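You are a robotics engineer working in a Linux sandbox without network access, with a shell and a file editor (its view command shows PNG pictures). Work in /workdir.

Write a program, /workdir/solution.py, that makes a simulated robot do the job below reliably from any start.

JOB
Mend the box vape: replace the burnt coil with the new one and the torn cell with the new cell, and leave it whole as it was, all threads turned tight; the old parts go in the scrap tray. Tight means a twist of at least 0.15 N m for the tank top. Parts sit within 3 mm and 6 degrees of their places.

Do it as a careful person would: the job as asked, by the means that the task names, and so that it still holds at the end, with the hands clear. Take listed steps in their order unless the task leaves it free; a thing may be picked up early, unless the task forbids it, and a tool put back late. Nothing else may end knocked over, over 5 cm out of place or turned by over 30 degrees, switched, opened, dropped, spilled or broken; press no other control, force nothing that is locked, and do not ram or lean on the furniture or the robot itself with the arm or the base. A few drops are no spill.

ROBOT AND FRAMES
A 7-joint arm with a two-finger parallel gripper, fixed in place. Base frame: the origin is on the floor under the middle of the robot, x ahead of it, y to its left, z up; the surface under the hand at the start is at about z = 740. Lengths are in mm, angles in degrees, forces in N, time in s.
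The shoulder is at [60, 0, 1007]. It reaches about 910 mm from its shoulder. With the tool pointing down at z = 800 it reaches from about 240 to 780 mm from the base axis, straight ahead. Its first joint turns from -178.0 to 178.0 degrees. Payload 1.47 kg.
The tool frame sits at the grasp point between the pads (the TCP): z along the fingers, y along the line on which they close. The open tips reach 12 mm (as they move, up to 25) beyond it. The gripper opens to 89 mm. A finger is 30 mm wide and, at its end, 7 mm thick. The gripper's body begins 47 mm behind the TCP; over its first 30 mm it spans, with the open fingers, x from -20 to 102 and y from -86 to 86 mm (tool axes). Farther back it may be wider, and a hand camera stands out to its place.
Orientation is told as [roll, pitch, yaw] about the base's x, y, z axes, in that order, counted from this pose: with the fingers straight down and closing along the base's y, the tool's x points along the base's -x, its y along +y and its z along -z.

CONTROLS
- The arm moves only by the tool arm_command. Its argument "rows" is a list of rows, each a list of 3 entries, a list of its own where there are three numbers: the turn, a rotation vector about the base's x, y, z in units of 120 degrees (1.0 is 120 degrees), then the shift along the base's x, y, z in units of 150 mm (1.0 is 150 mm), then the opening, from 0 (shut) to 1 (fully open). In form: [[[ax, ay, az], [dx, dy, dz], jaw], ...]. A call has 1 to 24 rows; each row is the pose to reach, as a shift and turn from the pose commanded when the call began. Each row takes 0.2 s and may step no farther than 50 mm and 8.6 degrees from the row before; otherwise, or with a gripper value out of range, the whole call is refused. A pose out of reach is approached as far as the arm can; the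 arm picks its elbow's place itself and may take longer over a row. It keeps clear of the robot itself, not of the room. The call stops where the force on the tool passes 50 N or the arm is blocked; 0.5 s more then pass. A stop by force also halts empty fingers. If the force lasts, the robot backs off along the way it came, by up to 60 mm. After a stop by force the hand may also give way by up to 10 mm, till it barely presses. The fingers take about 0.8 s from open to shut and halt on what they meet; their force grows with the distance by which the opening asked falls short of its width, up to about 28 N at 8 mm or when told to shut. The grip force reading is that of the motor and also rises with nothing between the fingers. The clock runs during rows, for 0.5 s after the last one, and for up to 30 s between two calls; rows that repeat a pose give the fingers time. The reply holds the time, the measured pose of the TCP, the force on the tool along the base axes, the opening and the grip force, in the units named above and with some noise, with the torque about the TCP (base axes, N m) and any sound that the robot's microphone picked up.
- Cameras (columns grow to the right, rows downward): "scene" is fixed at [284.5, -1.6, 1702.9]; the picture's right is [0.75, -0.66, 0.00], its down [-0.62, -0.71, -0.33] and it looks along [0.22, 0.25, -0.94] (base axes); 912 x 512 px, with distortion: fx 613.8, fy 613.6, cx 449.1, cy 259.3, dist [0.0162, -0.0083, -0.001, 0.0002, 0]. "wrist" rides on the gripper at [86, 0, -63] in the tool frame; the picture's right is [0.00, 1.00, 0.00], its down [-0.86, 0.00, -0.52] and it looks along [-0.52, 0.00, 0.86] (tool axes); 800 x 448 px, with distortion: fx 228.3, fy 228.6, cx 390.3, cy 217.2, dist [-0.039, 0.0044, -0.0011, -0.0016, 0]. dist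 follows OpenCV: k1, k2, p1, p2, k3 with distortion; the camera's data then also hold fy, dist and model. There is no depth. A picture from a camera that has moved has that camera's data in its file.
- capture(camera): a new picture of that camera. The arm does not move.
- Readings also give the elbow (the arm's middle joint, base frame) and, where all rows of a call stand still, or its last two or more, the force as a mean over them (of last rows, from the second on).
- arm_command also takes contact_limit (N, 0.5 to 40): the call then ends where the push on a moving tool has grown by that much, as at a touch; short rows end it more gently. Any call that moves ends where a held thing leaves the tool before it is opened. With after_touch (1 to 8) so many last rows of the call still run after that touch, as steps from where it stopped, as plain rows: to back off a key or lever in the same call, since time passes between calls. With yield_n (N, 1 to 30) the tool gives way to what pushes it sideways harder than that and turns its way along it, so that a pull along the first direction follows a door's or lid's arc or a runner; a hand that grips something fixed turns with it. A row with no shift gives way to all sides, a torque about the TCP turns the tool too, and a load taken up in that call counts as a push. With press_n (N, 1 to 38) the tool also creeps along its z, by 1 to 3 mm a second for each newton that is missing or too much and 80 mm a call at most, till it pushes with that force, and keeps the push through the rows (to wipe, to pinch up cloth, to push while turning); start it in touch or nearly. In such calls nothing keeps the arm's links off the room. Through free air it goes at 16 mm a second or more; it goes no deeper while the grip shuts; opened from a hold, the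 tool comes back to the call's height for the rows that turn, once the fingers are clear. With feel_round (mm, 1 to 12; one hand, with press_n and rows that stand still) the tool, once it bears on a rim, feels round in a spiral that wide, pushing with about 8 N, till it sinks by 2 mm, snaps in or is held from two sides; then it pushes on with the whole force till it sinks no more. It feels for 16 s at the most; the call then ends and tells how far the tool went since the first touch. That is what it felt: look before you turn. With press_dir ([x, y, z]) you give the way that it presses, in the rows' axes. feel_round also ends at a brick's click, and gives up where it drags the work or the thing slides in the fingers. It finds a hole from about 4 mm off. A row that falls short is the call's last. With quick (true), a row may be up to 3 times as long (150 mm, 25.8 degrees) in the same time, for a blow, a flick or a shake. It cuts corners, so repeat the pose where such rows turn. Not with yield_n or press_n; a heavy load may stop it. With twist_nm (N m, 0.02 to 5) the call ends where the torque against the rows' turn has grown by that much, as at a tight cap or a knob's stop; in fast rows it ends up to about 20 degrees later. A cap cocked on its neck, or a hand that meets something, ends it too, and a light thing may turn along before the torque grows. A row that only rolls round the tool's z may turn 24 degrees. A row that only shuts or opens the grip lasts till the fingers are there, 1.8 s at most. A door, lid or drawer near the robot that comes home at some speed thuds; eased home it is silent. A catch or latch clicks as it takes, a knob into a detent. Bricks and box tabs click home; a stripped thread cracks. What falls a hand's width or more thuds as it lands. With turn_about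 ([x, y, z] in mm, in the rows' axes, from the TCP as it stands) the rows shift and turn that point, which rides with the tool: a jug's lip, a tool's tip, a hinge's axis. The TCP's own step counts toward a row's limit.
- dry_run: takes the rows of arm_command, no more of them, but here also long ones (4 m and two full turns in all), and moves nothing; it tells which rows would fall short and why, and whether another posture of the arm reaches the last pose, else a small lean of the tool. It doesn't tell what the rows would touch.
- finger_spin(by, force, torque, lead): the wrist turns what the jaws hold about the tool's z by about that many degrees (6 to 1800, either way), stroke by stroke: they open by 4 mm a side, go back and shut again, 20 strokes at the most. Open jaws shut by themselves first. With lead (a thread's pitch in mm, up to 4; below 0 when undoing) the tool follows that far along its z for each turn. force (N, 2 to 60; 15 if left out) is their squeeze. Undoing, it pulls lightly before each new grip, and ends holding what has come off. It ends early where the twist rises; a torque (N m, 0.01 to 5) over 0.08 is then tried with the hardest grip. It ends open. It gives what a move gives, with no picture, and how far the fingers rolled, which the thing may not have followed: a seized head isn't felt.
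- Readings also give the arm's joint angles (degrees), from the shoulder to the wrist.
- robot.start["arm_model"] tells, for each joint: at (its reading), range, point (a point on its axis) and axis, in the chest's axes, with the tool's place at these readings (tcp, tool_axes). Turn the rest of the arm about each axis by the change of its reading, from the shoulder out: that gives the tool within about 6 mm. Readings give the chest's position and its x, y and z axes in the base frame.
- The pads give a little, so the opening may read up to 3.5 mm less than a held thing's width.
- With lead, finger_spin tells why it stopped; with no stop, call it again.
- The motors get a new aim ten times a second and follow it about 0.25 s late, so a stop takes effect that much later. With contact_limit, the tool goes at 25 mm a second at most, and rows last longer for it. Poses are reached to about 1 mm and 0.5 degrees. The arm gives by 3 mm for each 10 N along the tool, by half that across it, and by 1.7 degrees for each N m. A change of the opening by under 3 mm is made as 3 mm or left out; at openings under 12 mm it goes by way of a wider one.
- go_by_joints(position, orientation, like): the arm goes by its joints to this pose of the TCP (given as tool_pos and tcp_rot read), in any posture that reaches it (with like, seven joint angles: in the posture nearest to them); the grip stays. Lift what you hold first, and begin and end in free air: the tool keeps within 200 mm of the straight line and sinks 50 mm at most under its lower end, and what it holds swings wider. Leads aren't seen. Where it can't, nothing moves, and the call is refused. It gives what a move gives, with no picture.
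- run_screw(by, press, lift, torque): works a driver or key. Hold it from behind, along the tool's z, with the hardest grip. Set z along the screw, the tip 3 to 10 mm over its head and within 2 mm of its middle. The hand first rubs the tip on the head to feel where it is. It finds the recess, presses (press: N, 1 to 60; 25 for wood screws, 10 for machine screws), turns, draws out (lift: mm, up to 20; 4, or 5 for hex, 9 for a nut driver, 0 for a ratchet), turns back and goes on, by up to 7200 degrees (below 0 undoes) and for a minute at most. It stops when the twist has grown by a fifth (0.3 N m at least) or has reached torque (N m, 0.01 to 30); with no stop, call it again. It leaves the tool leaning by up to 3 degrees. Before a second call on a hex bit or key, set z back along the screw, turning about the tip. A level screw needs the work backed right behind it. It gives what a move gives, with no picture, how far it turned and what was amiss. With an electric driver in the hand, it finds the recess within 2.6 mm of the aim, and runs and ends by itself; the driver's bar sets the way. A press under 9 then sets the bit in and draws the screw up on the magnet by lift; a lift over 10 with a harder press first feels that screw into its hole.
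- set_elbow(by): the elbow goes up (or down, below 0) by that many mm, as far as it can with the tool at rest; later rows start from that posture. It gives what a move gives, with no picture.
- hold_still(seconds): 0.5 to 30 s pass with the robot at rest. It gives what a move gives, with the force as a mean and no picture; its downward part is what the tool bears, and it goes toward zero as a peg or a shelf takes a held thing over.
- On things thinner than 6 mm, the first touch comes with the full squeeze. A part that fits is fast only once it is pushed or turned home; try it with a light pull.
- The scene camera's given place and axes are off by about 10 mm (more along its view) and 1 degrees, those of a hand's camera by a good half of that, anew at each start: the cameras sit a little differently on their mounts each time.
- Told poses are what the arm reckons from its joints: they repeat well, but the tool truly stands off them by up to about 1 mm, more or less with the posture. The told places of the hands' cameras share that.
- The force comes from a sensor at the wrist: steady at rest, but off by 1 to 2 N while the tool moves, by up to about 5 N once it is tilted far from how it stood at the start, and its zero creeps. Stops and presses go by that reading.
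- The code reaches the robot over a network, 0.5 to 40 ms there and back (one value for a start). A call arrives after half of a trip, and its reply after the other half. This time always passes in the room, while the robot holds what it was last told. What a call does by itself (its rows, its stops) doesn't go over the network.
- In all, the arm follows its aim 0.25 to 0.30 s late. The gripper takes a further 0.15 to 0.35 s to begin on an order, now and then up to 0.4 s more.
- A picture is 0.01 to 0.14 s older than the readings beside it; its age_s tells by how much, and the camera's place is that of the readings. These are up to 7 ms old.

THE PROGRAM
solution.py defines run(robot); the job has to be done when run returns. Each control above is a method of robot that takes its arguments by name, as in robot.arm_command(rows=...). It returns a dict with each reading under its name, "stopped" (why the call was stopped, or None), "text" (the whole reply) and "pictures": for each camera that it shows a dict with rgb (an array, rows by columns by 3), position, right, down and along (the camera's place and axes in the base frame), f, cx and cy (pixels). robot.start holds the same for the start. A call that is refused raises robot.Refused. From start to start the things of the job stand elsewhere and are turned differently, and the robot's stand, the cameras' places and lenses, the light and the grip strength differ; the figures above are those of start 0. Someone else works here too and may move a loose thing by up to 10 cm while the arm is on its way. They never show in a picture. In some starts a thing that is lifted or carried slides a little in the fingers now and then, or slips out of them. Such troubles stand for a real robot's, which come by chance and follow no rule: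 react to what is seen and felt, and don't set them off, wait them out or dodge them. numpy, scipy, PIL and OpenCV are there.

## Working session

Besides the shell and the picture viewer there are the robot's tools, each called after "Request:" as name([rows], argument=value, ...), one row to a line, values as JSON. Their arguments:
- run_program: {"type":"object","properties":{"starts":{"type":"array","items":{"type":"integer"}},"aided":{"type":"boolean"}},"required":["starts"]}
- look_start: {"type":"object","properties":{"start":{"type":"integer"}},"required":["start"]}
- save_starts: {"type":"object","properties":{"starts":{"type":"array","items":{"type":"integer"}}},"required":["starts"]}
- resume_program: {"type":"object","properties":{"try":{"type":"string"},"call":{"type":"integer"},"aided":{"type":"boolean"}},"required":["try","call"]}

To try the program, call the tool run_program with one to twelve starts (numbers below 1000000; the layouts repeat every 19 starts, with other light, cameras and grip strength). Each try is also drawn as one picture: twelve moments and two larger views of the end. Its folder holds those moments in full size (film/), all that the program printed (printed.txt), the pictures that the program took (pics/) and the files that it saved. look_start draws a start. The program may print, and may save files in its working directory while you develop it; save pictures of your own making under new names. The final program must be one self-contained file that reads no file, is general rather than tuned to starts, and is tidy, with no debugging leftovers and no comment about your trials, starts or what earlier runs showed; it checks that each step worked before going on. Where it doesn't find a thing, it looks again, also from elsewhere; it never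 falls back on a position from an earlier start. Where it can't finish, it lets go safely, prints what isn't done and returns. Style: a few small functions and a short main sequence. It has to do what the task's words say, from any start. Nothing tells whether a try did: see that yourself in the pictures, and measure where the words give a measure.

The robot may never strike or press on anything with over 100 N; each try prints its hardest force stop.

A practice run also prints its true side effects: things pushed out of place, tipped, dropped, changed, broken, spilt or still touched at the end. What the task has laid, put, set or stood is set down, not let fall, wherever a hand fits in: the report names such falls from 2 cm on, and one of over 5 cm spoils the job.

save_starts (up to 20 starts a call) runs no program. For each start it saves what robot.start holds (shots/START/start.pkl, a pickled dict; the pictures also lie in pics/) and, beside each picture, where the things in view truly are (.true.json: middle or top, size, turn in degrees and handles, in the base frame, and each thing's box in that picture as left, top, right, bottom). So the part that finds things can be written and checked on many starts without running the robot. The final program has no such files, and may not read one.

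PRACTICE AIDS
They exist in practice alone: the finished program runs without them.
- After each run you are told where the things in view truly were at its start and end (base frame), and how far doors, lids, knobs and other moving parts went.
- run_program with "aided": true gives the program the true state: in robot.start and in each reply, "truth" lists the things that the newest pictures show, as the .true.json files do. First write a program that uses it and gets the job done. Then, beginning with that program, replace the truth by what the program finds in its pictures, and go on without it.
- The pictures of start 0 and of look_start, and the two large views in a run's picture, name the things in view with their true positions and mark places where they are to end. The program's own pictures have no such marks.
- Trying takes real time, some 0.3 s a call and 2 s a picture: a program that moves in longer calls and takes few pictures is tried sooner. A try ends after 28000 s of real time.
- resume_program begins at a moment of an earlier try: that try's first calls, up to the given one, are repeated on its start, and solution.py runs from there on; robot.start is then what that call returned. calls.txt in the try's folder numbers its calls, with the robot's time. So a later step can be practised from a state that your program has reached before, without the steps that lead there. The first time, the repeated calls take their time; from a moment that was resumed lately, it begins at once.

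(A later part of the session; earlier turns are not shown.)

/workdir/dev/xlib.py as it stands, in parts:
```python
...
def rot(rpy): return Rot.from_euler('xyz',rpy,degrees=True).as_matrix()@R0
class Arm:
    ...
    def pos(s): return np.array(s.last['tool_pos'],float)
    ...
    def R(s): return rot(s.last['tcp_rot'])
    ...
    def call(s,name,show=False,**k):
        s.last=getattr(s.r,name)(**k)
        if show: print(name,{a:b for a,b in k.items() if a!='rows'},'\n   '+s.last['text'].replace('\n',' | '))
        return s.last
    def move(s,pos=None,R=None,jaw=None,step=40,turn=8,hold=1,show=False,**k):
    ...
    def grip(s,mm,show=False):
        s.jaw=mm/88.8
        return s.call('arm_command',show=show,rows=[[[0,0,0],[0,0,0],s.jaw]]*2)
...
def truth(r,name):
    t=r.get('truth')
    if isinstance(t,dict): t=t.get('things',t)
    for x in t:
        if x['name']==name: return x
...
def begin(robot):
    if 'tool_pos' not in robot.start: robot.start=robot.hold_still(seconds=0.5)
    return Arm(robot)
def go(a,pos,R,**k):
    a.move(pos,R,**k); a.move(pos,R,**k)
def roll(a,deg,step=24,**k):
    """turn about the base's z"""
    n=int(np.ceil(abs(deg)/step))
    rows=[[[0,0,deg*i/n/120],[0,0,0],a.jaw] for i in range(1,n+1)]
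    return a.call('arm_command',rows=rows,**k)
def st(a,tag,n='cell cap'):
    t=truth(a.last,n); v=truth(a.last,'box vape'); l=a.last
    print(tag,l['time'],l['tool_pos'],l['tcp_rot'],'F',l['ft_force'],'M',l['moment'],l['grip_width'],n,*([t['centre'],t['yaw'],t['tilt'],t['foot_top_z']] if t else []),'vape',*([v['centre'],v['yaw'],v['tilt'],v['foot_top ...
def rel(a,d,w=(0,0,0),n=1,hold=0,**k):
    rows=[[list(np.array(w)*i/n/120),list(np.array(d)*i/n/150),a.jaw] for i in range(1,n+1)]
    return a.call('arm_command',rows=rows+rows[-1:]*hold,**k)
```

View /tmp/m.png

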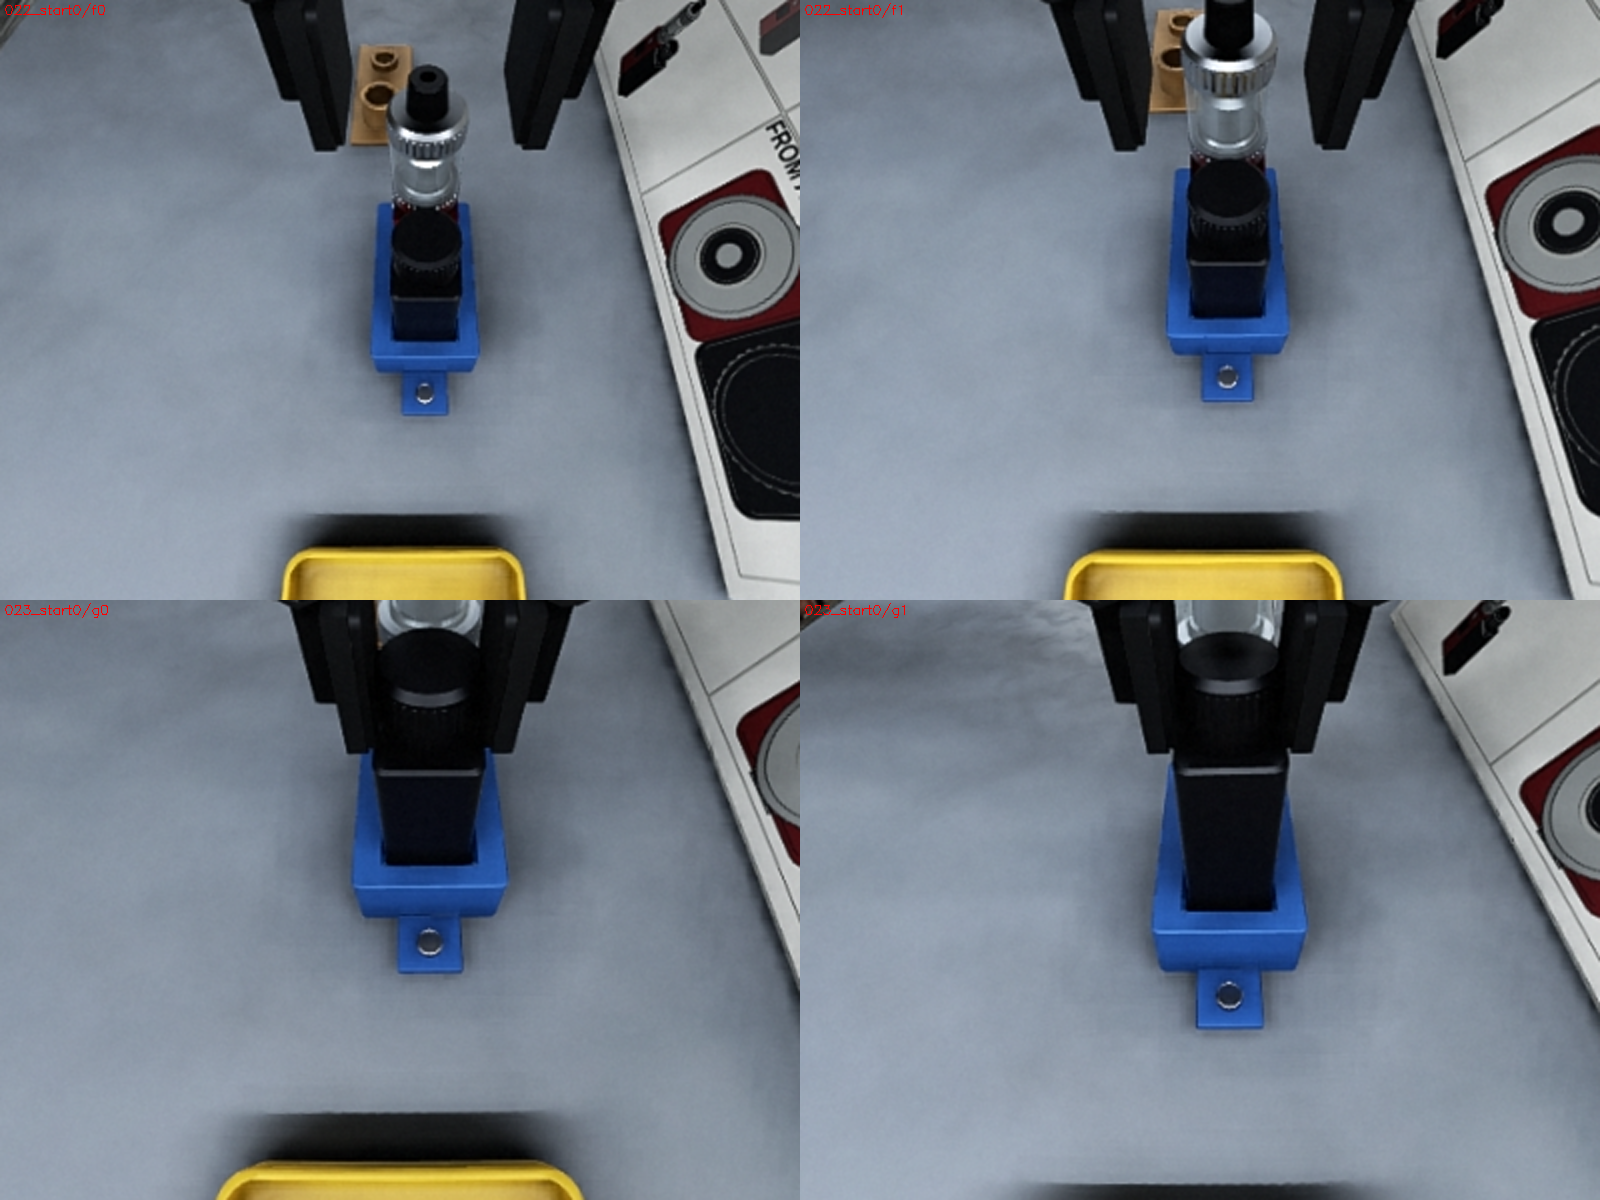

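```bash
cd /workdir/dev; cat > e21.py <<'EOF'
import json
def heard(a): return [x for x in a.last['text'].split('\n') if x.startswith('heard')]
def run(robot):
    a=begin(robot)
    v=truth(a.last,'box vape')
    if v is None: print('no vape'); return
    c=np.array(v['centre'][:2]); yaw=v['yaw']; u=np.array([np.cos(np.radians(yaw)),np.sin(np.radians(yaw))])  # toward the cap
    cap=c+18*u; tank=c-18*u
    Y=rot([0,0,yaw+180])
    print(robot.go_by_joints(position=[*cap,990],orientation=[0,0,yaw+180],like=[10,10,0,100,0,60,100])['text'].replace('\n',' | ')[:400])
    a.last=robot.hold_still(seconds=0.5)
    a.jaw=40/88.8
    a.move([*cap,900],Y); go(a,[*(cap+u),849],Y); a.grip(0); a.call('hold_still',seconds=0.5); st(a,'deep'); print('grip force',a.last['grip_force'])
    s=np.array([-u[1],u[0],0]); ax=np.cross([0,0,1],s)
    f0=np.array(a.last['ft_force']); m0=np.array(a.last['moment'])
    rel(a,[0,0,1.5],n=2)
    for k in range(30):
        f=-(np.array(a.last['ft_force'])-f0)@s; m=-(np.array(a.last['moment'])-m0)@ax+0.015*f
        if f>8 and m>0.1: break
        dx=np.clip((10-f)*0.15,-1,1); dw=np.clip((0.3-m)*1.5,-0.7,0.7)
        rel(a,s*dx,ax*dw,turn_about=[0,0,-90])
    st(a,f'canted {k}')
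    for k in range(20):
        rel(a,-a.R[:,2]*0.8); print('   up',a.last['tool_pos'],a.last['ft_force'],'axial',round(float((np.array(a.last['ft_force'])-f0)@a.R[:,2]),1),heard(a))
        if heard(a): break
    st(a,'popped')
    a.move([*(cap+u),859],Y,step=2,turn=1); st(a,'straight'); a.move([*(cap+u),851],Y,step=2); a.grip(40); st(a,'let go')
    a.move([*cap,880],Y); a.grip(0); go(a,[*cap,872],Y)
    a.move([*cap,860],Y,step=1,contact_limit=3,hold=0)
    for k in range(30):
        f=a.last['ft_force']
        rel(a,[f[0]*0.1,f[1]*0.1,-1.0]); 
        if heard(a) or a.last['ft_force'][2]>38: break
    print('before',f); st(a,'press'); 
    a.move([*cap,930],Y,step=10); a.move([*tank,930],Y,jaw=42/88.8); go(a,[*tank,886],Y); a.grip(0)
    T='tank top'; st(a,'top',T)
    ms=[]
    for k in range(8):
        roll(a,2); ms.append(a.last['moment'][2])
    print('undo',ms)
    tot=16
    for sidx in range(6):
        n=min(3,int(-a.last["joints allow a turn about the tool's z of"][1]//90))
        for k in range(n):
            rows=[[[0,0,90*i/4/120],[0,0,0.2*i/4/150],0] for i in range(1,5)]
            a.call('arm_command',rows=rows); tot+=90
            if tot>800:
                z=a.pos[2]; rel(a,[0,0,3],hold=1); st(a,f'lift {tot}',T)
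                if a.last['ft_force'][2]-f0[2]>-1.2: return
                a.move([*a.pos[:2],z])
        z=a.pos[2]
        a.grip(42); roll(a,-90*n); go(a,[*tank,z],a.R); a.grip(0)
EOF
cat xlib.py e21.py > ../solution.py
```

```text
(no output)
```

Request:
run_program(starts=[1,2,4,5,8,12], aided=true)

```text
start 1: the program ran to its end; ended at 0 s after 0 calls; force stops 0; side effects: none; picture: runs/024_start1/film.png
truly, at the start (base frame, mm): new coil middle [610.0, 147.0, 752.0], turned 69.0 degrees; tank glass middle [670.0, 93.0, 845.0], turned -90.0 degrees; new cell middle [724.0, 302.0, 772.0], turned -52.0 degrees; tank top middle [670.0, 93.0, 853.0], turned -90.0 degrees; drip tip middle [670.0, 93.0, 878.0], turned -90.0 degrees; cell cap middle [670.0, 57.0, 831.0], turned -90.0 degrees; scrap top [660.0, -115.0, 744.0], turned -90.0 degrees; thumb nut middle [590.0, -290.0, 747.0], turned -90.0 degrees; thumb nut middle [650.0, -290.0, 747.0], turned -90.0 degrees; bearing bar middle [635.0, -360.0, 747.0], turned -90.0 degrees; bearing bar middle [635.0, -415.0, 747.0], turned -90.0 degrees; side frame middle [635.0, -475.0, 775.0], turned -90.0 degrees
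truly, at the end (base frame, mm): new coil middle [610.0, 147.0, 752.0], turned 69.0 degrees; tank glass middle [670.0, 93.0, 845.0], turned -90.0 degrees; new cell middle [724.0, 302.0, 772.0], turned -52.0 degrees; tank top middle [670.0, 93.0, 853.0], turned -90.0 degrees; drip tip middle [670.0, 93.0, 878.0], turned -90.0 degrees; cell cap middle [670.0, 57.0, 831.0], turned -90.0 degrees; scrap top [660.0, -115.0, 744.0], turned -90.0 degrees; thumb nut middle [590.0, -290.0, 747.0], turned -90.0 degrees; thumb nut middle [650.0, -290.0, 747.0], turned -90.0 degrees; bearing bar middle [635.0, -360.0, 747.0], turned -90.0 degrees; bearing bar middle [635.0, -415.0, 747.0], turned -90.0 degrees; side frame middle [635.0, -475.0, 775.0], turned -90.0 degrees
no vape

start 2: the program ran to its end; ended at 0 s after 0 calls; force stops 0; side effects: none; picture: runs/024_start2/film.png
truly, at the start (base frame, mm): new coil middle [617.0, 287.0, 752.0], turned -41.0 degrees; tank glass middle [570.0, 193.0, 845.0], turned -90.0 degrees; new cell middle [701.0, 387.0, 772.0], turned 18.0 degrees; tank top middle [570.0, 193.0, 853.0], turned -90.0 degrees; drip tip middle [570.0, 193.0, 878.0], turned -90.0 degrees; cell cap middle [570.0, 157.0, 831.0], turned -90.0 degrees; scrap top [560.0, -15.0, 744.0], turned -90.0 degrees; thumb nut middle [490.0, -190.0, 747.0], turned -90.0 degrees; bearing bar middle [535.0, -260.0, 747.0], turned -90.0 degrees; thumb nut middle [550.0, -190.0, 747.0], turned -90.0 degrees; side frame middle [535.0, -375.0, 775.0], turned -90.0 degrees; bearing bar middle [535.0, -315.0, 747.0], turned -90.0 degrees; thumb nut middle [610.0, -190.0, 747.0], turned -90.0 degrees; side frame middle [535.0, -435.0, 775.0],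 turned -90.0 degrees; mill hopper middle [670.0, -295.0, 761.0], turned -90.0 degrees; scrap tray middle [560.0, -15.0, 750.0], turned -90.0 degrees
truly, at the end (base frame, mm): new coil middle [617.0, 287.0, 752.0], turned -41.0 degrees; tank glass middle [570.0, 193.0, 845.0], turned -90.0 degrees; new cell middle [701.0, 387.0, 772.0], turned 18.0 degrees; tank top middle [570.0, 193.0, 853.0], turned -90.0 degrees; drip tip middle [570.0, 193.0, 878.0], turned -90.0 degrees; cell cap middle [570.0, 157.0, 831.0], turned -90.0 degrees; scrap top [560.0, -15.0, 744.0], turned -90.0 degrees; thumb nut middle [490.0, -190.0, 747.0], turned -90.0 degrees; bearing bar middle [535.0, -260.0, 747.0], turned -90.0 degrees; thumb nut middle [550.0, -190.0, 747.0], turned -90.0 degrees; side frame middle [535.0, -375.0, 775.0], turned -90.0 degrees; bearing bar middle [535.0, -315.0, 747.0], turned -90.0 degrees; thumb nut middle [610.0, -190.0, 747.0], turned -90.0 degrees; side frame middle [535.0, -435.0, 775.0], turned -90.0 degrees; mill hopper middle [670.0, -295.0, 761.0], turned -90.0 degrees; scrap tray middle [560.0, -15.0, 750.0], turned -90.0 degrees
no vape

start 4: the program ran to its end; ended at 111 s after 93 calls; force stops 0; side effects: vp top is still touched; picture: runs/024_start4/film.png
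truly, at the start (base frame, mm): new coil middle [519.0, 346.0, 752.0], turned 59.0 degrees; tank glass middle [620.0, 143.0, 845.0], turned -90.0 degrees; new cell middle [507.0, 274.0, 772.0], turned -113.0 degrees; tank top middle [620.0, 143.0, 853.0], turned -90.0 degrees; drip tip middle [620.0, 143.0, 878.0], turned -90.0 degrees; cell cap middle [620.0, 107.0, 831.0], turned -90.0 degrees; scrap top [610.0, -65.0, 744.0], turned -90.0 degrees; box vape middle [620.0, 125.0, 790.0], turned -90.0 degrees; scrap tray middle [610.0, -65.0, 750.0], turned -90.0 degrees; thumb nut middle [540.0, -240.0, 747.0], turned -90.0 degrees
truly, at the end (base frame, mm): new coil middle [519.0, 346.0, 752.0], turned 59.0 degrees; tank glass middle [620.0, 143.0, 845.0], turned -89.0 degrees; new cell middle [507.0, 274.0, 772.0], turned -113.0 degrees; tank top middle [620.0, 143.0, 859.0], turned -74.0 degrees; drip tip middle [621.0, 143.0, 884.0], turned -74.0 degrees; cell cap middle [621.0, 106.0, 831.0], turned -89.0 degrees; burnt coil middle [621.0, 142.0, 837.0], turned -90.0 degrees; scrap top [610.0, -65.0, 744.0], turned -90.0 degrees; box vape middle [621.0, 124.0, 790.0], turned -90.0 degrees; spares holder middle [590.0, 295.0, 753.0], turned -90.0 degrees; vape leaflet middle [832.0, 61.0, 873.0], turned -107.0 degrees; scrap tray middle [610.0, -65.0, 750.0], turned -90.0 degrees; thumb nut middle [660.0, -240.0, 747.0], turned -90.0 degrees; thumb nut middle [720.0, -240.0, 747.0], turned -90.0 degrees
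, 849.8] [-10.9, -1.3, -0.2] axial 1.2 []
   up [627.1, 105.7, 849.8] [-12.0, -1.3, -1.3] axial 2.4 []
   up [627.1, 105.7, 849.8] [-11.4, -1.2, -2.6] axial 3.6 []
   up [627.1, 105.8, 849.9] [-10.6, -1.0, -4.3] axial 5.2 []
   up [627.1, 105.9, 849.9] [-10.5, -0.9, -4.3] axial 5.2 []
   up [629.1, 106.1, 855.5] [-8.0, -1.0, 0.6] axial 0.1 ['heard: pop']
popped 26.7 [629.1, 106.1, 855.5] [5.4, -0.1, 90.1] F [-8.0, -1.0, 0.6] M [-0.01, 0.21, 0.0] 27.6 cell cap [628.0, 108.0, 837.0] -90.0 5 [826.0, 849.0] vape [622.0, 125.0, 791.0] -90.0 4 [748.0, 835.0]  ['heard: pop']
straight 28.6 [624.0, 104.9, 860.2] [-0.2, -0.1, 89.9] F [-0.4, -0.1, -0.1] M [0.0, 0.02, 0.0] 27.6 cell cap [624.0, 107.0, 842.0] -90.0 1 [831.0, 853.0] vape [621.0, 125.0, 791.0] -90.0 2 [748.0, 834.0]  []
let go 32.0 [618.9, 106.6, 850.4] [-0.2, 0.4, 89.9] F [0.0, -0.2, 0.3] M [0.02, -0.01, -0.01] 39.6 cell cap [619.0, 108.0, 832.0] -90.0 0 [821.0, 842.0] vape [620.0, 125.0, 790.0] -91.0 0 [748.0, 833.0]  []
STOP stopped in row 10: the force on the tool changed by as much as was asked; the commanded pose now lies on the row's line, as far along as the tool got
before [-2.9, -0.3, 16.9]
press 49.9 [621.0, 107.0, 864.9] [-0.7, 0.0, 90.0] F [-3.1, -0.8, 17.9] M [0.02, 0.05, 0.01] 0.0 cell cap [621.0, 107.0, 831.0] -90.0 1 [820.0, 841.0] vape [621.0, 125.0, 791.0] -90.0 0 [748.0, 833.0]  ['heard: snap']
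top 57.3 [620.0, 143.3, 886.2] [0.2, -0.1, 90.0] F [-0.5, 0.3, 2.2] M [0.01, 0.07, -0.04] 30.4 tank top [620.0, 143.0, 853.0] -90.0 0 [833.0, 873.0] vape [620.0, 125.0, 791.0] -90.0 0 [748.0, 833.0]  []
undo [-0.1, -0.09, -0.08, -0.07, -0.07, -0.07, -0.07, -0.07]
lift 826 93.0 [620.2, 142.7, 890.2] [0.0, 0.0, 15.4] F [-0.2, -0.1, -2.7] M [0.0, -0.01, 0.0] 30.4 tank top [620.0, 143.0, 857.0] 16.0 0 [837.0, 877.0] vape [620.0, 125.0, 792.0] -90.0 0 [750.0, 835.0]  []
lift 916 104.0 [619.5, 142.8, 890.5] [-0.3, -0.3, -164.4] F [-0.2, 0.0, -2.9] M [0.04, 0.0, -0.01] 30.4 tank top [620.0, 143.0, 857.0] 106.0 0 [837.0, 877.0] vape [620.0, 125.0, 792.0] -89.0 0 [750.0, 835.0]  []
lift 1006 107.3 [620.2, 143.2, 892.4] [-0.3, -0.2, -74.8] F [-0.2, 0.0, -2.9] M [0.05, -0.03, -0.01] 30.4 tank top [620.0, 143.0, 858.0] -164.0 0 [838.0, 878.0] vape [620.0, 125.0, 794.0] -90.0 0 [751.0, 836.0]  []
lift 1096 110.8 [620.2, 142.6, 893.1] [-0.2, -0.2, 15.4] F [-0.1, 0.0, -0.2] M [-0.01, -0.01, -0.01] 30.4 tank top [620.0, 143.0, 859.0] -74.0 0 [839.0, 879.0] vape [621.0, 124.0, 790.0] -90.0 0 [748.0, 833.0]  []

start 5: the program ran to its end; ended at 107 s after 92 calls; force stops 0; side effects: vp top is still touched; picture: runs/024_start5/film.png
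truly, at the start (base frame, mm): new coil middle [467.0, 354.0, 752.0], turned -69.0 degrees; tank glass middle [620.0, 193.0, 845.0], turned -90.0 degrees; new cell middle [701.0, 294.0, 772.0], turned 166.0 degrees; tank top middle [620.0, 193.0, 853.0], turned -90.0 degrees; drip tip middle [620.0, 193.0, 878.0], turned -90.0 degrees; cell cap middle [620.0, 157.0, 831.0], turned -90.0 degrees; scrap top [610.0, -15.0, 744.0], turned -90.0 degrees; box vape middle [620.0, 175.0, 790.0], turned -90.0 degrees; spares holder middle [590.0, 345.0, 753.0], turned -90.0 degrees
truly, at the end (base frame, mm): new coil middle [467.0, 354.0, 752.0], turned -69.0 degrees; tank glass middle [620.0, 193.0, 845.0], turned -89.0 degrees; new cell middle [701.0, 294.0, 772.0], turned 166.0 degrees; tank top middle [620.0, 193.0, 860.0], turned -74.0 degrees; drip tip middle [621.0, 193.0, 885.0], turned -74.0 degrees; cell cap middle [620.0, 157.0, 831.0], turned -90.0 degrees; burnt coil middle [620.0, 193.0, 837.0], turned -89.0 degrees; scrap top [610.0, -15.0, 744.0], turned -90.0 degrees; box vape middle [620.0, 175.0, 790.0], turned -89.0 degrees; spares holder middle [590.0, 345.0, 753.0], turned -90.0 degrees; scrap tray middle [610.0, -15.0, 750.0], turned -90.0 degrees; vape leaflet middle [876.0, 182.0, 873.0], turned -88.0 degrees; thumb nut middle [600.0, -190.0, 747.0], turned -90.0 degrees; thumb nut middle [660.0, -190.0, 747.0], turned -90.0 degrees; thumb nut middle [720.0, -190.0, 747.0], turned -90.0 degrees
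27.2, 156.1, 849.4] [-13.5, -1.8, 0.5] axial 0.8 []
   up [627.3, 156.2, 849.4] [-13.1, -1.6, -0.7] axial 2.0 []
   up [627.2, 156.2, 849.5] [-12.3, -1.4, -2.2] axial 3.4 []
   up [627.2, 156.3, 849.5] [-11.5, -1.1, -3.7] axial 4.8 []
   up [627.2, 156.4, 849.6] [-11.4, -0.9, -3.8] axial 4.9 []
   up [629.5, 156.6, 854.9] [-8.3, -0.8, 0.9] axial -0.0 ['heard: pop']
popped 25.7 [629.5, 156.6, 854.9] [5.5, 0.3, 90.1] F [-8.3, -0.8, 0.9] M [-0.04, 0.25, 0.0] 27.8 cell cap [628.0, 157.0, 837.0] -90.0 5 [825.0, 849.0] vape [622.0, 175.0, 791.0] -90.0 4 [748.0, 835.0]  ['heard: pop']
straight 27.6 [622.8, 155.9, 859.9] [-0.7, 0.0, 90.2] F [-0.3, 0.3, -0.1] M [-0.02, 0.02, 0.0] 27.8 cell cap [623.0, 157.0, 842.0] -90.0 1 [831.0, 853.0] vape [621.0, 175.0, 791.0] -90.0 1 [748.0, 834.0]  []
let go 30.7 [620.6, 155.4, 851.4] [-0.2, -0.2, 89.7] F [0.0, 0.1, 0.3] M [-0.02, -0.01, 0.0] 39.6 cell cap [621.0, 157.0, 832.0] -90.0 0 [821.0, 842.0] vape [620.0, 175.0, 790.0] -90.0 0 [748.0, 833.0]  []
STOP stopped in row 9: the force on the tool changed by as much as was asked; the commanded pose now lies on the row's line, as far along as the tool got
before [-2.4, -1.1, 15.6]
press 47.1 [619.9, 156.4, 864.7] [-0.5, 0.0, 90.2] F [-2.7, -0.9, 16.1] M [-0.04, 0.08, -0.01] 0.0 cell cap [621.0, 157.0, 831.0] -91.0 0 [820.0, 841.0] vape [621.0, 175.0, 790.0] -90.0 0 [748.0, 833.0]  ['heard: snap']
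top 54.0 [619.9, 193.1, 886.2] [0.3, -0.1, 89.7] F [0.3, 0.0, 0.5] M [0.0, 0.05, 0.0] 30.3 tank top [620.0, 193.0, 853.0] -90.0 0 [833.0, 873.0] vape [620.0, 175.0, 791.0] -90.0 0 [748.0, 833.0]  []
undo [-0.05, -0.08, -0.09, -0.07, -0.06, -0.05, -0.04, -0.04]
lift 826 89.4 [619.4, 193.3, 890.7] [0.0, 0.0, 15.7] F [0.1, -0.1, -2.6] M [0.06, 0.03, -0.01] 30.3 tank top [620.0, 193.0, 857.0] 16.0 0 [837.0, 877.0] vape [620.0, 175.0, 792.0] -89.0 0 [750.0, 835.0]  []
lift 916 100.5 [619.6, 192.7, 890.4] [-0.1, 0.0, -164.5] F [0.0, 0.0, -2.7] M [0.06, -0.01, -0.01] 30.3 tank top [619.0, 193.0, 857.0] 106.0 0 [837.0, 877.0] vape [620.0, 175.0, 792.0] -89.0 0 [750.0, 835.0]  []
lift 1006 103.8 [620.0, 192.7, 892.6] [0.0, 0.2, -74.8] F [0.1, 0.1, -2.5] M [0.03, 0.05, -0.01] 30.3 tank top [620.0, 192.0, 859.0] -164.0 0 [839.0, 879.0] vape [621.0, 175.0, 794.0] -90.0 0 [751.0, 837.0]  []
lift 1096 107.0 [619.7, 193.0, 893.8] [0.0, 0.1, 15.3] F [0.2, 0.3, -0.5] M [-0.04, 0.03, -0.02] 30.3 tank top [620.0, 193.0, 860.0] -74.0 2 [839.0, 880.0] vape [620.0, 175.0, 790.0] -89.0 0 [748.0, 833.0]  []

start 8: the program ran to its end; ended at 0 s after 0 calls; force stops 0; side effects: none; picture: runs/024_start8/film.png
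truly, at the start (base frame, mm): new coil middle [384.0, 596.0, 752.0], turned -77.0 degrees; tank glass middle [479.0, 469.0, 845.0], turned -45.0 degrees; new cell middle [482.0, 371.0, 772.0], turned 48.0 degrees; tank top middle [479.0, 469.0, 853.0], turned -45.0 degrees; drip tip middle [479.0, 469.0, 878.0], turned -45.0 degrees; cell cap middle [504.0, 443.0, 831.0], turned -45.0 degrees; scrap top [619.0, 315.0, 744.0], turned -45.0 degrees; spares holder middle [350.0, 555.0, 753.0], turned -45.0 degrees
truly, at the end (base frame, mm): new coil middle [384.0, 596.0, 752.0], turned -77.0 degrees; tank glass middle [479.0, 469.0, 845.0], turned -45.0 degrees; new cell middle [482.0, 371.0, 772.0], turned 48.0 degrees; tank top middle [479.0, 469.0, 853.0], turned -45.0 degrees; drip tip middle [479.0, 469.0, 878.0], turned -45.0 degrees; cell cap middle [504.0, 443.0, 831.0], turned -45.0 degrees; scrap top [619.0, 315.0, 744.0], turned -45.0 degrees; spares holder middle [350.0, 555.0, 753.0], turned -45.0 degrees
no vape

start 12: the program ran to its end; ended at 103 s after 86 calls; force stops 0; side effects: vp top is still touched; picture: runs/024_start12/film.png
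truly, at the start (base frame, mm): new coil middle [647.0, 353.0, 752.0], turned -109.0 degrees; tank glass middle [570.0, 93.0, 845.0], turned -90.0 degrees; new cell middle [426.0, 110.0, 772.0], turned -131.0 degrees; tank top middle [570.0, 93.0, 853.0], turned -90.0 degrees; drip tip middle [570.0, 93.0, 878.0], turned -90.0 degrees; cell cap middle [570.0, 57.0, 831.0], turned -90.0 degrees; scrap top [560.0, -115.0, 744.0], turned -90.0 degrees; spares holder middle [540.0, 245.0, 753.0], turned -90.0 degrees; box vape middle [570.0, 75.0, 790.0], turned -90.0 degrees
truly, at the end (base frame, mm): new coil middle [647.0, 353.0, 752.0], turned -109.0 degrees; tank glass middle [570.0, 93.0, 845.0], turned -89.0 degrees; new cell middle [426.0, 110.0, 772.0], turned -131.0 degrees; tank top middle [570.0, 93.0, 859.0], turned -74.0 degrees; drip tip middle [570.0, 93.0, 883.0], turned -74.0 degrees; cell cap middle [570.0, 57.0, 831.0], turned -89.0 degrees; scrap top [560.0, -115.0, 744.0], turned -90.0 degrees; box vape middle [570.0, 75.0, 790.0], turned -89.0 degrees; spares holder middle [540.0, 245.0, 753.0], turned -90.0 degrees; vape leaflet middle [793.0, 21.0, 873.0], turned -96.0 degrees; scrap tray middle [560.0, -115.0, 750.0], turned -90.0 degrees; thumb nut middle [550.0, -290.0, 747.0], turned -90.0 degrees; thumb nut middle [610.0, -290.0, 747.0], turned -90.0 degrees; thumb nut middle [490.0, -290.0, 747.0], turned -90.0 degrees; thumb nut middle [670.0, -290.0, 747.0], turned -90.0 degrees
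0] -90.0 4 [820.0, 843.0] vape [572.0, 75.0, 791.0] -90.0 4 [748.0, 835.0]  []
   up [577.3, 55.7, 849.5] [-12.6, -1.8, 1.5] axial -0.2 []
   up [577.3, 55.8, 849.6] [-12.3, -1.9, 0.1] axial 1.1 []
   up [577.3, 55.8, 849.6] [-11.9, -0.6, -1.6] axial 2.8 []
   up [577.3, 55.8, 849.6] [-11.0, -0.4, -3.2] axial 4.3 []
   up [579.2, 56.1, 854.2] [-8.6, -0.5, -0.2] axial 1.1 ['heard: pop']
popped 23.9 [579.2, 56.1, 854.2] [5.0, 0.2, 89.8] F [-8.6, -0.5, -0.2] M [-0.04, 0.22, 0.03] 27.6 cell cap [578.0, 57.0, 836.0] -90.0 5 [824.0, 848.0] vape [572.0, 75.0, 791.0] -90.0 4 [748.0, 835.0]  ['heard: pop']
straight 25.9 [572.5, 55.8, 859.6] [-0.6, -0.5, 89.9] F [-0.5, 0.2, -0.5] M [-0.02, 0.0, 0.01] 27.6 cell cap [573.0, 57.0, 841.0] -90.0 1 [831.0, 852.0] vape [570.0, 75.0, 791.0] -90.0 1 [748.0, 834.0]  []
let go 29.0 [570.2, 56.0, 850.5] [0.3, 0.2, 89.9] F [-0.1, 0.2, -0.1] M [-0.03, -0.01, 0.01] 39.5 cell cap [570.0, 57.0, 832.0] -89.0 0 [821.0, 842.0] vape [570.0, 76.0, 790.0] -90.0 0 [748.0, 833.0]  []
STOP stopped in row 9: the force on the tool changed by as much as was asked; the commanded pose now lies on the row's line, as far along as the tool got
before [-1.6, 0.1, 10.9]
press 42.7 [570.6, 57.2, 865.3] [-0.5, -0.4, 89.8] F [-3.1, 0.0, 13.2] M [-0.05, 0.03, 0.0] 0.0 cell cap [571.0, 57.0, 831.0] -89.0 1 [820.0, 841.0] vape [571.0, 75.0, 791.0] -90.0 0 [748.0, 833.0]  ['heard: snap']
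top 49.5 [569.9, 93.5, 886.3] [-0.4, 0.0, 90.4] F [0.1, 0.0, 0.2] M [-0.01, -0.03, 0.02] 30.4 tank top [570.0, 94.0, 853.0] -90.0 0 [833.0, 873.0] vape [570.0, 76.0, 791.0] -90.0 0 [748.0, 833.0]  []
undo [-0.07, -0.06, -0.05, -0.05, -0.05, -0.03, -0.02, -0.05]
lift 826 84.9 [569.2, 93.4, 890.4] [0.1, -0.2, 15.8] F [-0.1, -0.2, -3.0] M [0.07, -0.02, 0.01] 30.4 tank top [569.0, 94.0, 857.0] 16.0 0 [836.0, 877.0] vape [570.0, 75.0, 793.0] -89.0 0 [750.0, 835.0]  []
lift 916 96.4 [569.7, 93.1, 890.2] [-0.3, -0.3, -164.7] F [0.1, -0.3, -3.0] M [0.05, 0.03, 0.02] 30.4 tank top [570.0, 93.0, 857.0] 106.0 0 [837.0, 877.0] vape [570.0, 75.0, 792.0] -89.0 0 [750.0, 835.0]  []
lift 1006 99.7 [569.6, 93.2, 892.5] [-0.2, -0.3, -74.7] F [0.1, -0.3, -3.1] M [0.09, 0.0, 0.01] 30.4 tank top [569.0, 93.0, 859.0] -164.0 0 [839.0, 879.0] vape [570.0, 76.0, 794.0] -90.0 0 [752.0, 837.0]  []
lift 1096 103.1 [569.9, 93.3, 892.2] [-0.1, -0.2, 15.4] F [0.2, -0.2, -0.5] M [0.03, 0.03, 0.0] 30.4 tank top [570.0, 93.0, 859.0] -74.0 0 [839.0, 879.0] vape [570.0, 75.0, 790.0] -89.0 0 [748.0, 833.0]  []
```

```bash
cd /workdir; for d in $(ls -d runs/02[4-9]*); do echo == $d; grep -v ^STOP $d/printed.txt | cut -c1-220 | grep -v '^time' ; done
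```

```text
== runs/024_start1
no vape
== runs/024_start12
deep 12.2 [570.1, 56.0, 849.1] [-0.4, -0.1, 89.8] F [-0.1, 0.0, 0.2] M [-0.01, -0.02, 0.01] 27.6 cell cap [570.0, 57.0, 831.0] -90.0 0 [820.0, 841.0] vape [570.0, 75.0, 790.0] -90.0 0 [748.0, 833.0]  []
grip force 27.3
canted 9 20.1 [577.2, 55.7, 849.5] [4.9, 0.2, 89.8] F [-12.5, -2.0, 1.4] M [0.0, 0.04, 0.05] 27.6 cell cap [576.0, 57.0, 832.0] -90.0 4 [820.0, 843.0] vape [572.0, 75.0, 791.0] -90.0 4 [748.0, 835.0]  []
   up [577.3, 55.7, 849.5] [-12.6, -1.8, 1.5] axial -0.2 []
   up [577.3, 55.8, 849.6] [-12.3, -1.9, 0.1] axial 1.1 []
   up [577.3, 55.8, 849.6] [-11.9, -0.6, -1.6] axial 2.8 []
   up [577.3, 55.8, 849.6] [-11.0, -0.4, -3.2] axial 4.3 []
   up [579.2, 56.1, 854.2] [-8.6, -0.5, -0.2] axial 1.1 ['heard: pop']
popped 23.9 [579.2, 56.1, 854.2] [5.0, 0.2, 89.8] F [-8.6, -0.5, -0.2] M [-0.04, 0.22, 0.03] 27.6 cell cap [578.0, 57.0, 836.0] -90.0 5 [824.0, 848.0] vape [572.0, 75.0, 791.0] -90.0 4 [748.0, 835.0]  ['heard: pop']
straight 25.9 [572.5, 55.8, 859.6] [-0.6, -0.5, 89.9] F [-0.5, 0.2, -0.5] M [-0.02, 0.0, 0.01] 27.6 cell cap [573.0, 57.0, 841.0] -90.0 1 [831.0, 852.0] vape [570.0, 75.0, 791.0] -90.0 1 [748.0, 834.0]  []
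let go 29.0 [570.2, 56.0, 850.5] [0.3, 0.2, 89.9] F [-0.1, 0.2, -0.1] M [-0.03, -0.01, 0.01] 39.5 cell cap [570.0, 57.0, 832.0] -89.0 0 [821.0, 842.0] vape [570.0, 76.0, 790.0] -90.0 0 [748.0, 833.0]  []
before [-1.6, 0.1, 10.9]
press 42.7 [570.6, 57.2, 865.3] [-0.5, -0.4, 89.8] F [-3.1, 0.0, 13.2] M [-0.05, 0.03, 0.0] 0.0 cell cap [571.0, 57.0, 831.0] -89.0 1 [820.0, 841.0] vape [571.0, 75.0, 791.0] -90.0 0 [748.0, 833.0]  ['heard: snap']
top 49.5 [569.9, 93.5, 886.3] [-0.4, 0.0, 90.4] F [0.1, 0.0, 0.2] M [-0.01, -0.03, 0.02] 30.4 tank top [570.0, 94.0, 853.0] -90.0 0 [833.0, 873.0] vape [570.0, 76.0, 791.0] -90.0 0 [748.0, 833.0]  []
undo [-0.07, -0.06, -0.05, -0.05, -0.05, -0.03, -0.02, -0.05]
lift 826 84.9 [569.2, 93.4, 890.4] [0.1, -0.2, 15.8] F [-0.1, -0.2, -3.0] M [0.07, -0.02, 0.01] 30.4 tank top [569.0, 94.0, 857.0] 16.0 0 [836.0, 877.0] vape [570.0, 75.0, 793.0] -89.0 0 [750.0, 835.0]  []
lift 916 96.4 [569.7, 93.1, 890.2] [-0.3, -0.3, -164.7] F [0.1, -0.3, -3.0] M [0.05, 0.03, 0.02] 30.4 tank top [570.0, 93.0, 857.0] 106.0 0 [837.0, 877.0] vape [570.0, 75.0, 792.0] -89.0 0 [750.0, 835.0]  []
lift 1006 99.7 [569.6, 93.2, 892.5] [-0.2, -0.3, -74.7] F [0.1, -0.3, -3.1] M [0.09, 0.0, 0.01] 30.4 tank top [569.0, 93.0, 859.0] -164.0 0 [839.0, 879.0] vape [570.0, 76.0, 794.0] -90.0 0 [752.0, 837.0]  []
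lift 1096 103.1 [569.9, 93.3, 892.2] [-0.1, -0.2, 15.4] F [0.2, -0.2, -0.5] M [0.03, 0.03, 0.0] 30.4 tank top [570.0, 93.0, 859.0] -74.0 0 [839.0, 879.0] vape [570.0, 75.0, 790.0] -89.0 0 [748.0, 833.0]  []
== runs/024_start2
no vape
== runs/024_start4
deep 13.3 [620.1, 105.4, 849.0] [0.3, 0.1, 89.9] F [-0.2, -0.1, 0.0] M [0.0, -0.03, 0.01] 27.6 cell cap [620.0, 107.0, 831.0] -90.0 0 [820.0, 841.0] vape [620.0, 125.0, 790.0] -90.0 0 [748.0, 833.0]  []
grip force 28.4
canted 9 21.2 [627.1, 105.6, 849.8] [5.2, -0.2, 90.1] F [-13.2, -1.7, 1.6] M [0.03, 0.0, 0.0] 27.6 cell cap [626.0, 107.0, 832.0] -90.0 5 [820.0, 843.0] vape [622.0, 125.0, 792.0] -90.0 4 [748.0, 835.0]  []
   up [627.2, 105.6, 849.8] [-13.2, -1.6, 1.7] axial -0.5 []
   up [627.0, 105.6, 849.8] [-10.9, -1.3, -0.2] axial 1.2 []
   up [627.1, 105.7, 849.8] [-12.0, -1.3, -1.3] axial 2.4 []
   up [627.1, 105.7, 849.8] [-11.4, -1.2, -2.6] axial 3.6 []
   up [627.1, 105.8, 849.9] [-10.6, -1.0, -4.3] axial 5.2 []
   up [627.1, 105.9, 849.9] [-10.5, -0.9, -4.3] axial 5.2 []
   up [629.1, 106.1, 855.5] [-8.0, -1.0, 0.6] axial 0.1 ['heard: pop']
popped 26.7 [629.1, 106.1, 855.5] [5.4, -0.1, 90.1] F [-8.0, -1.0, 0.6] M [-0.01, 0.21, 0.0] 27.6 cell cap [628.0, 108.0, 837.0] -90.0 5 [826.0, 849.0] vape [622.0, 125.0, 791.0] -90.0 4 [748.0, 835.0]  ['heard: pop']
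straight 28.6 [624.0, 104.9, 860.2] [-0.2, -0.1, 89.9] F [-0.4, -0.1, -0.1] M [0.0, 0.02, 0.0] 27.6 cell cap [624.0, 107.0, 842.0] -90.0 1 [831.0, 853.0] vape [621.0, 125.0, 791.0] -90.0 2 [748.0, 834.0]  []
let go 32.0 [618.9, 106.6, 850.4] [-0.2, 0.4, 89.9] F [0.0, -0.2, 0.3] M [0.02, -0.01, -0.01] 39.6 cell cap [619.0, 108.0, 832.0] -90.0 0 [821.0, 842.0] vape [620.0, 125.0, 790.0] -91.0 0 [748.0, 833.0]  []
before [-2.9, -0.3, 16.9]
press 49.9 [621.0, 107.0, 864.9] [-0.7, 0.0, 90.0] F [-3.1, -0.8, 17.9] M [0.02, 0.05, 0.01] 0.0 cell cap [621.0, 107.0, 831.0] -90.0 1 [820.0, 841.0] vape [621.0, 125.0, 791.0] -90.0 0 [748.0, 833.0]  ['heard: snap']
top 57.3 [620.0, 143.3, 886.2] [0.2, -0.1, 90.0] F [-0.5, 0.3, 2.2] M [0.01, 0.07, -0.04] 30.4 tank top [620.0, 143.0, 853.0] -90.0 0 [833.0, 873.0] vape [620.0, 125.0, 791.0] -90.0 0 [748.0, 833.0]  []
undo [-0.1, -0.09, -0.08, -0.07, -0.07, -0.07, -0.07, -0.07]
lift 826 93.0 [620.2, 142.7, 890.2] [0.0, 0.0, 15.4] F [-0.2, -0.1, -2.7] M [0.0, -0.01, 0.0] 30.4 tank top [620.0, 143.0, 857.0] 16.0 0 [837.0, 877.0] vape [620.0, 125.0, 792.0] -90.0 0 [750.0, 835.0]  []
lift 916 104.0 [619.5, 142.8, 890.5] [-0.3, -0.3, -164.4] F [-0.2, 0.0, -2.9] M [0.04, 0.0, -0.01] 30.4 tank top [620.0, 143.0, 857.0] 106.0 0 [837.0, 877.0] vape [620.0, 125.0, 792.0] -89.0 0 [750.0, 835.0]  []
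lift 1006 107.3 [620.2, 143.2, 892.4] [-0.3, -0.2, -74.8] F [-0.2, 0.0, -2.9] M [0.05, -0.03, -0.01] 30.4 tank top [620.0, 143.0, 858.0] -164.0 0 [838.0, 878.0] vape [620.0, 125.0, 794.0] -90.0 0 [751.0, 836.0]  []
lift 1096 110.8 [620.2, 142.6, 893.1] [-0.2, -0.2, 15.4] F [-0.1, 0.0, -0.2] M [-0.01, -0.01, -0.01] 30.4 tank top [620.0, 143.0, 859.0] -74.0 0 [839.0, 879.0] vape [621.0, 124.0, 790.0] -90.0 0 [748.0, 833.0]  []
== runs/024_start5
deep 12.8 [620.3, 155.9, 849.0] [-0.1, 0.3, 90.0] F [-0.5, 0.1, 0.1] M [-0.02, -0.03, 0.0] 27.8 cell cap [621.0, 157.0, 831.0] -90.0 0 [820.0, 841.0] vape [620.0, 175.0, 791.0] -90.0 0 [748.0, 833.0]  []
grip force 28.4
canted 9 20.5 [627.2, 156.1, 849.4] [5.3, 0.3, 90.1] F [-12.7, -2.1, 1.7] M [0.0, 0.04, 0.03] 27.8 cell cap [626.0, 157.0, 832.0] -90.0 5 [820.0, 843.0] vape [623.0, 175.0, 791.0] -90.0 4 [748.0, 835.0]  []
   up [627.1, 156.1, 849.4] [-12.6, -2.2, 1.7] axial -0.5 []
   up [627.2, 156.1, 849.4] [-13.5, -1.8, 0.5] axial 0.8 []
   up [627.3, 156.2, 849.4] [-13.1, -1.6, -0.7] axial 2.0 []
   up [627.2, 156.2, 849.5] [-12.3, -1.4, -2.2] axial 3.4 []
   up [627.2, 156.3, 849.5] [-11.5, -1.1, -3.7] axial 4.8 []
   up [627.2, 156.4, 849.6] [-11.4, -0.9, -3.8] axial 4.9 []
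   up [629.5, 156.6, 854.9] [-8.3, -0.8, 0.9] axial -0.0 ['heard: pop']
popped 25.7 [629.5, 156.6, 854.9] [5.5, 0.3, 90.1] F [-8.3, -0.8, 0.9] M [-0.04, 0.25, 0.0] 27.8 cell cap [628.0, 157.0, 837.0] -90.0 5 [825.0, 849.0] vape [622.0, 175.0, 791.0] -90.0 4 [748.0, 835.0]  ['heard: pop']
straight 27.6 [622.8, 155.9, 859.9] [-0.7, 0.0, 90.2] F [-0.3, 0.3, -0.1] M [-0.02, 0.02, 0.0] 27.8 cell cap [623.0, 157.0, 842.0] -90.0 1 [831.0, 853.0] vape [621.0, 175.0, 791.0] -90.0 1 [748.0, 834.0]  []
let go 30.7 [620.6, 155.4, 851.4] [-0.2, -0.2, 89.7] F [0.0, 0.1, 0.3] M [-0.02, -0.01, 0.0] 39.6 cell cap [621.0, 157.0, 832.0] -90.0 0 [821.0, 842.0] vape [620.0, 175.0, 790.0] -90.0 0 [748.0, 833.0]  []
before [-2.4, -1.1, 15.6]
press 47.1 [619.9, 156.4, 864.7] [-0.5, 0.0, 90.2] F [-2.7, -0.9, 16.1] M [-0.04, 0.08, -0.01] 0.0 cell cap [621.0, 157.0, 831.0] -91.0 0 [820.0, 841.0] vape [621.0, 175.0, 790.0] -90.0 0 [748.0, 833.0]  ['heard: snap']
top 54.0 [619.9, 193.1, 886.2] [0.3, -0.1, 89.7] F [0.3, 0.0, 0.5] M [0.0, 0.05, 0.0] 30.3 tank top [620.0, 193.0, 853.0] -90.0 0 [833.0, 873.0] vape [620.0, 175.0, 791.0] -90.0 0 [748.0, 833.0]  []
undo [-0.05, -0.08, -0.09, -0.07, -0.06, -0.05, -0.04, -0.04]
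lift 826 89.4 [619.4, 193.3, 890.7] [0.0, 0.0, 15.7] F [0.1, -0.1, -2.6] M [0.06, 0.03, -0.01] 30.3 tank top [620.0, 193.0, 857.0] 16.0 0 [837.0, 877.0] vape [620.0, 175.0, 792.0] -89.0 0 [750.0, 835.0]  []
lift 916 100.5 [619.6, 192.7, 890.4] [-0.1, 0.0, -164.5] F [0.0, 0.0, -2.7] M [0.06, -0.01, -0.01] 30.3 tank top [619.0, 193.0, 857.0] 106.0 0 [837.0, 877.0] vape [620.0, 175.0, 792.0] -89.0 0 [750.0, 835.0]  []
lift 1006 103.8 [620.0, 192.7, 892.6] [0.0, 0.2, -74.8] F [0.1, 0.1, -2.5] M [0.03, 0.05, -0.01] 30.3 tank top [620.0, 192.0, 859.0] -164.0 0 [839.0, 879.0] vape [621.0, 175.0, 794.0] -90.0 0 [751.0, 837.0]  []
lift 1096 107.0 [619.7, 193.0, 893.8] [0.0, 0.1, 15.3] F [0.2, 0.3, -0.5] M [-0.04, 0.03, -0.02] 30.3 tank top [620.0, 193.0, 860.0] -74.0 2 [839.0, 880.0] vape [620.0, 175.0, 790.0] -89.0 0 [748.0, 833.0]  []
== runs/024_start8
no vape
```

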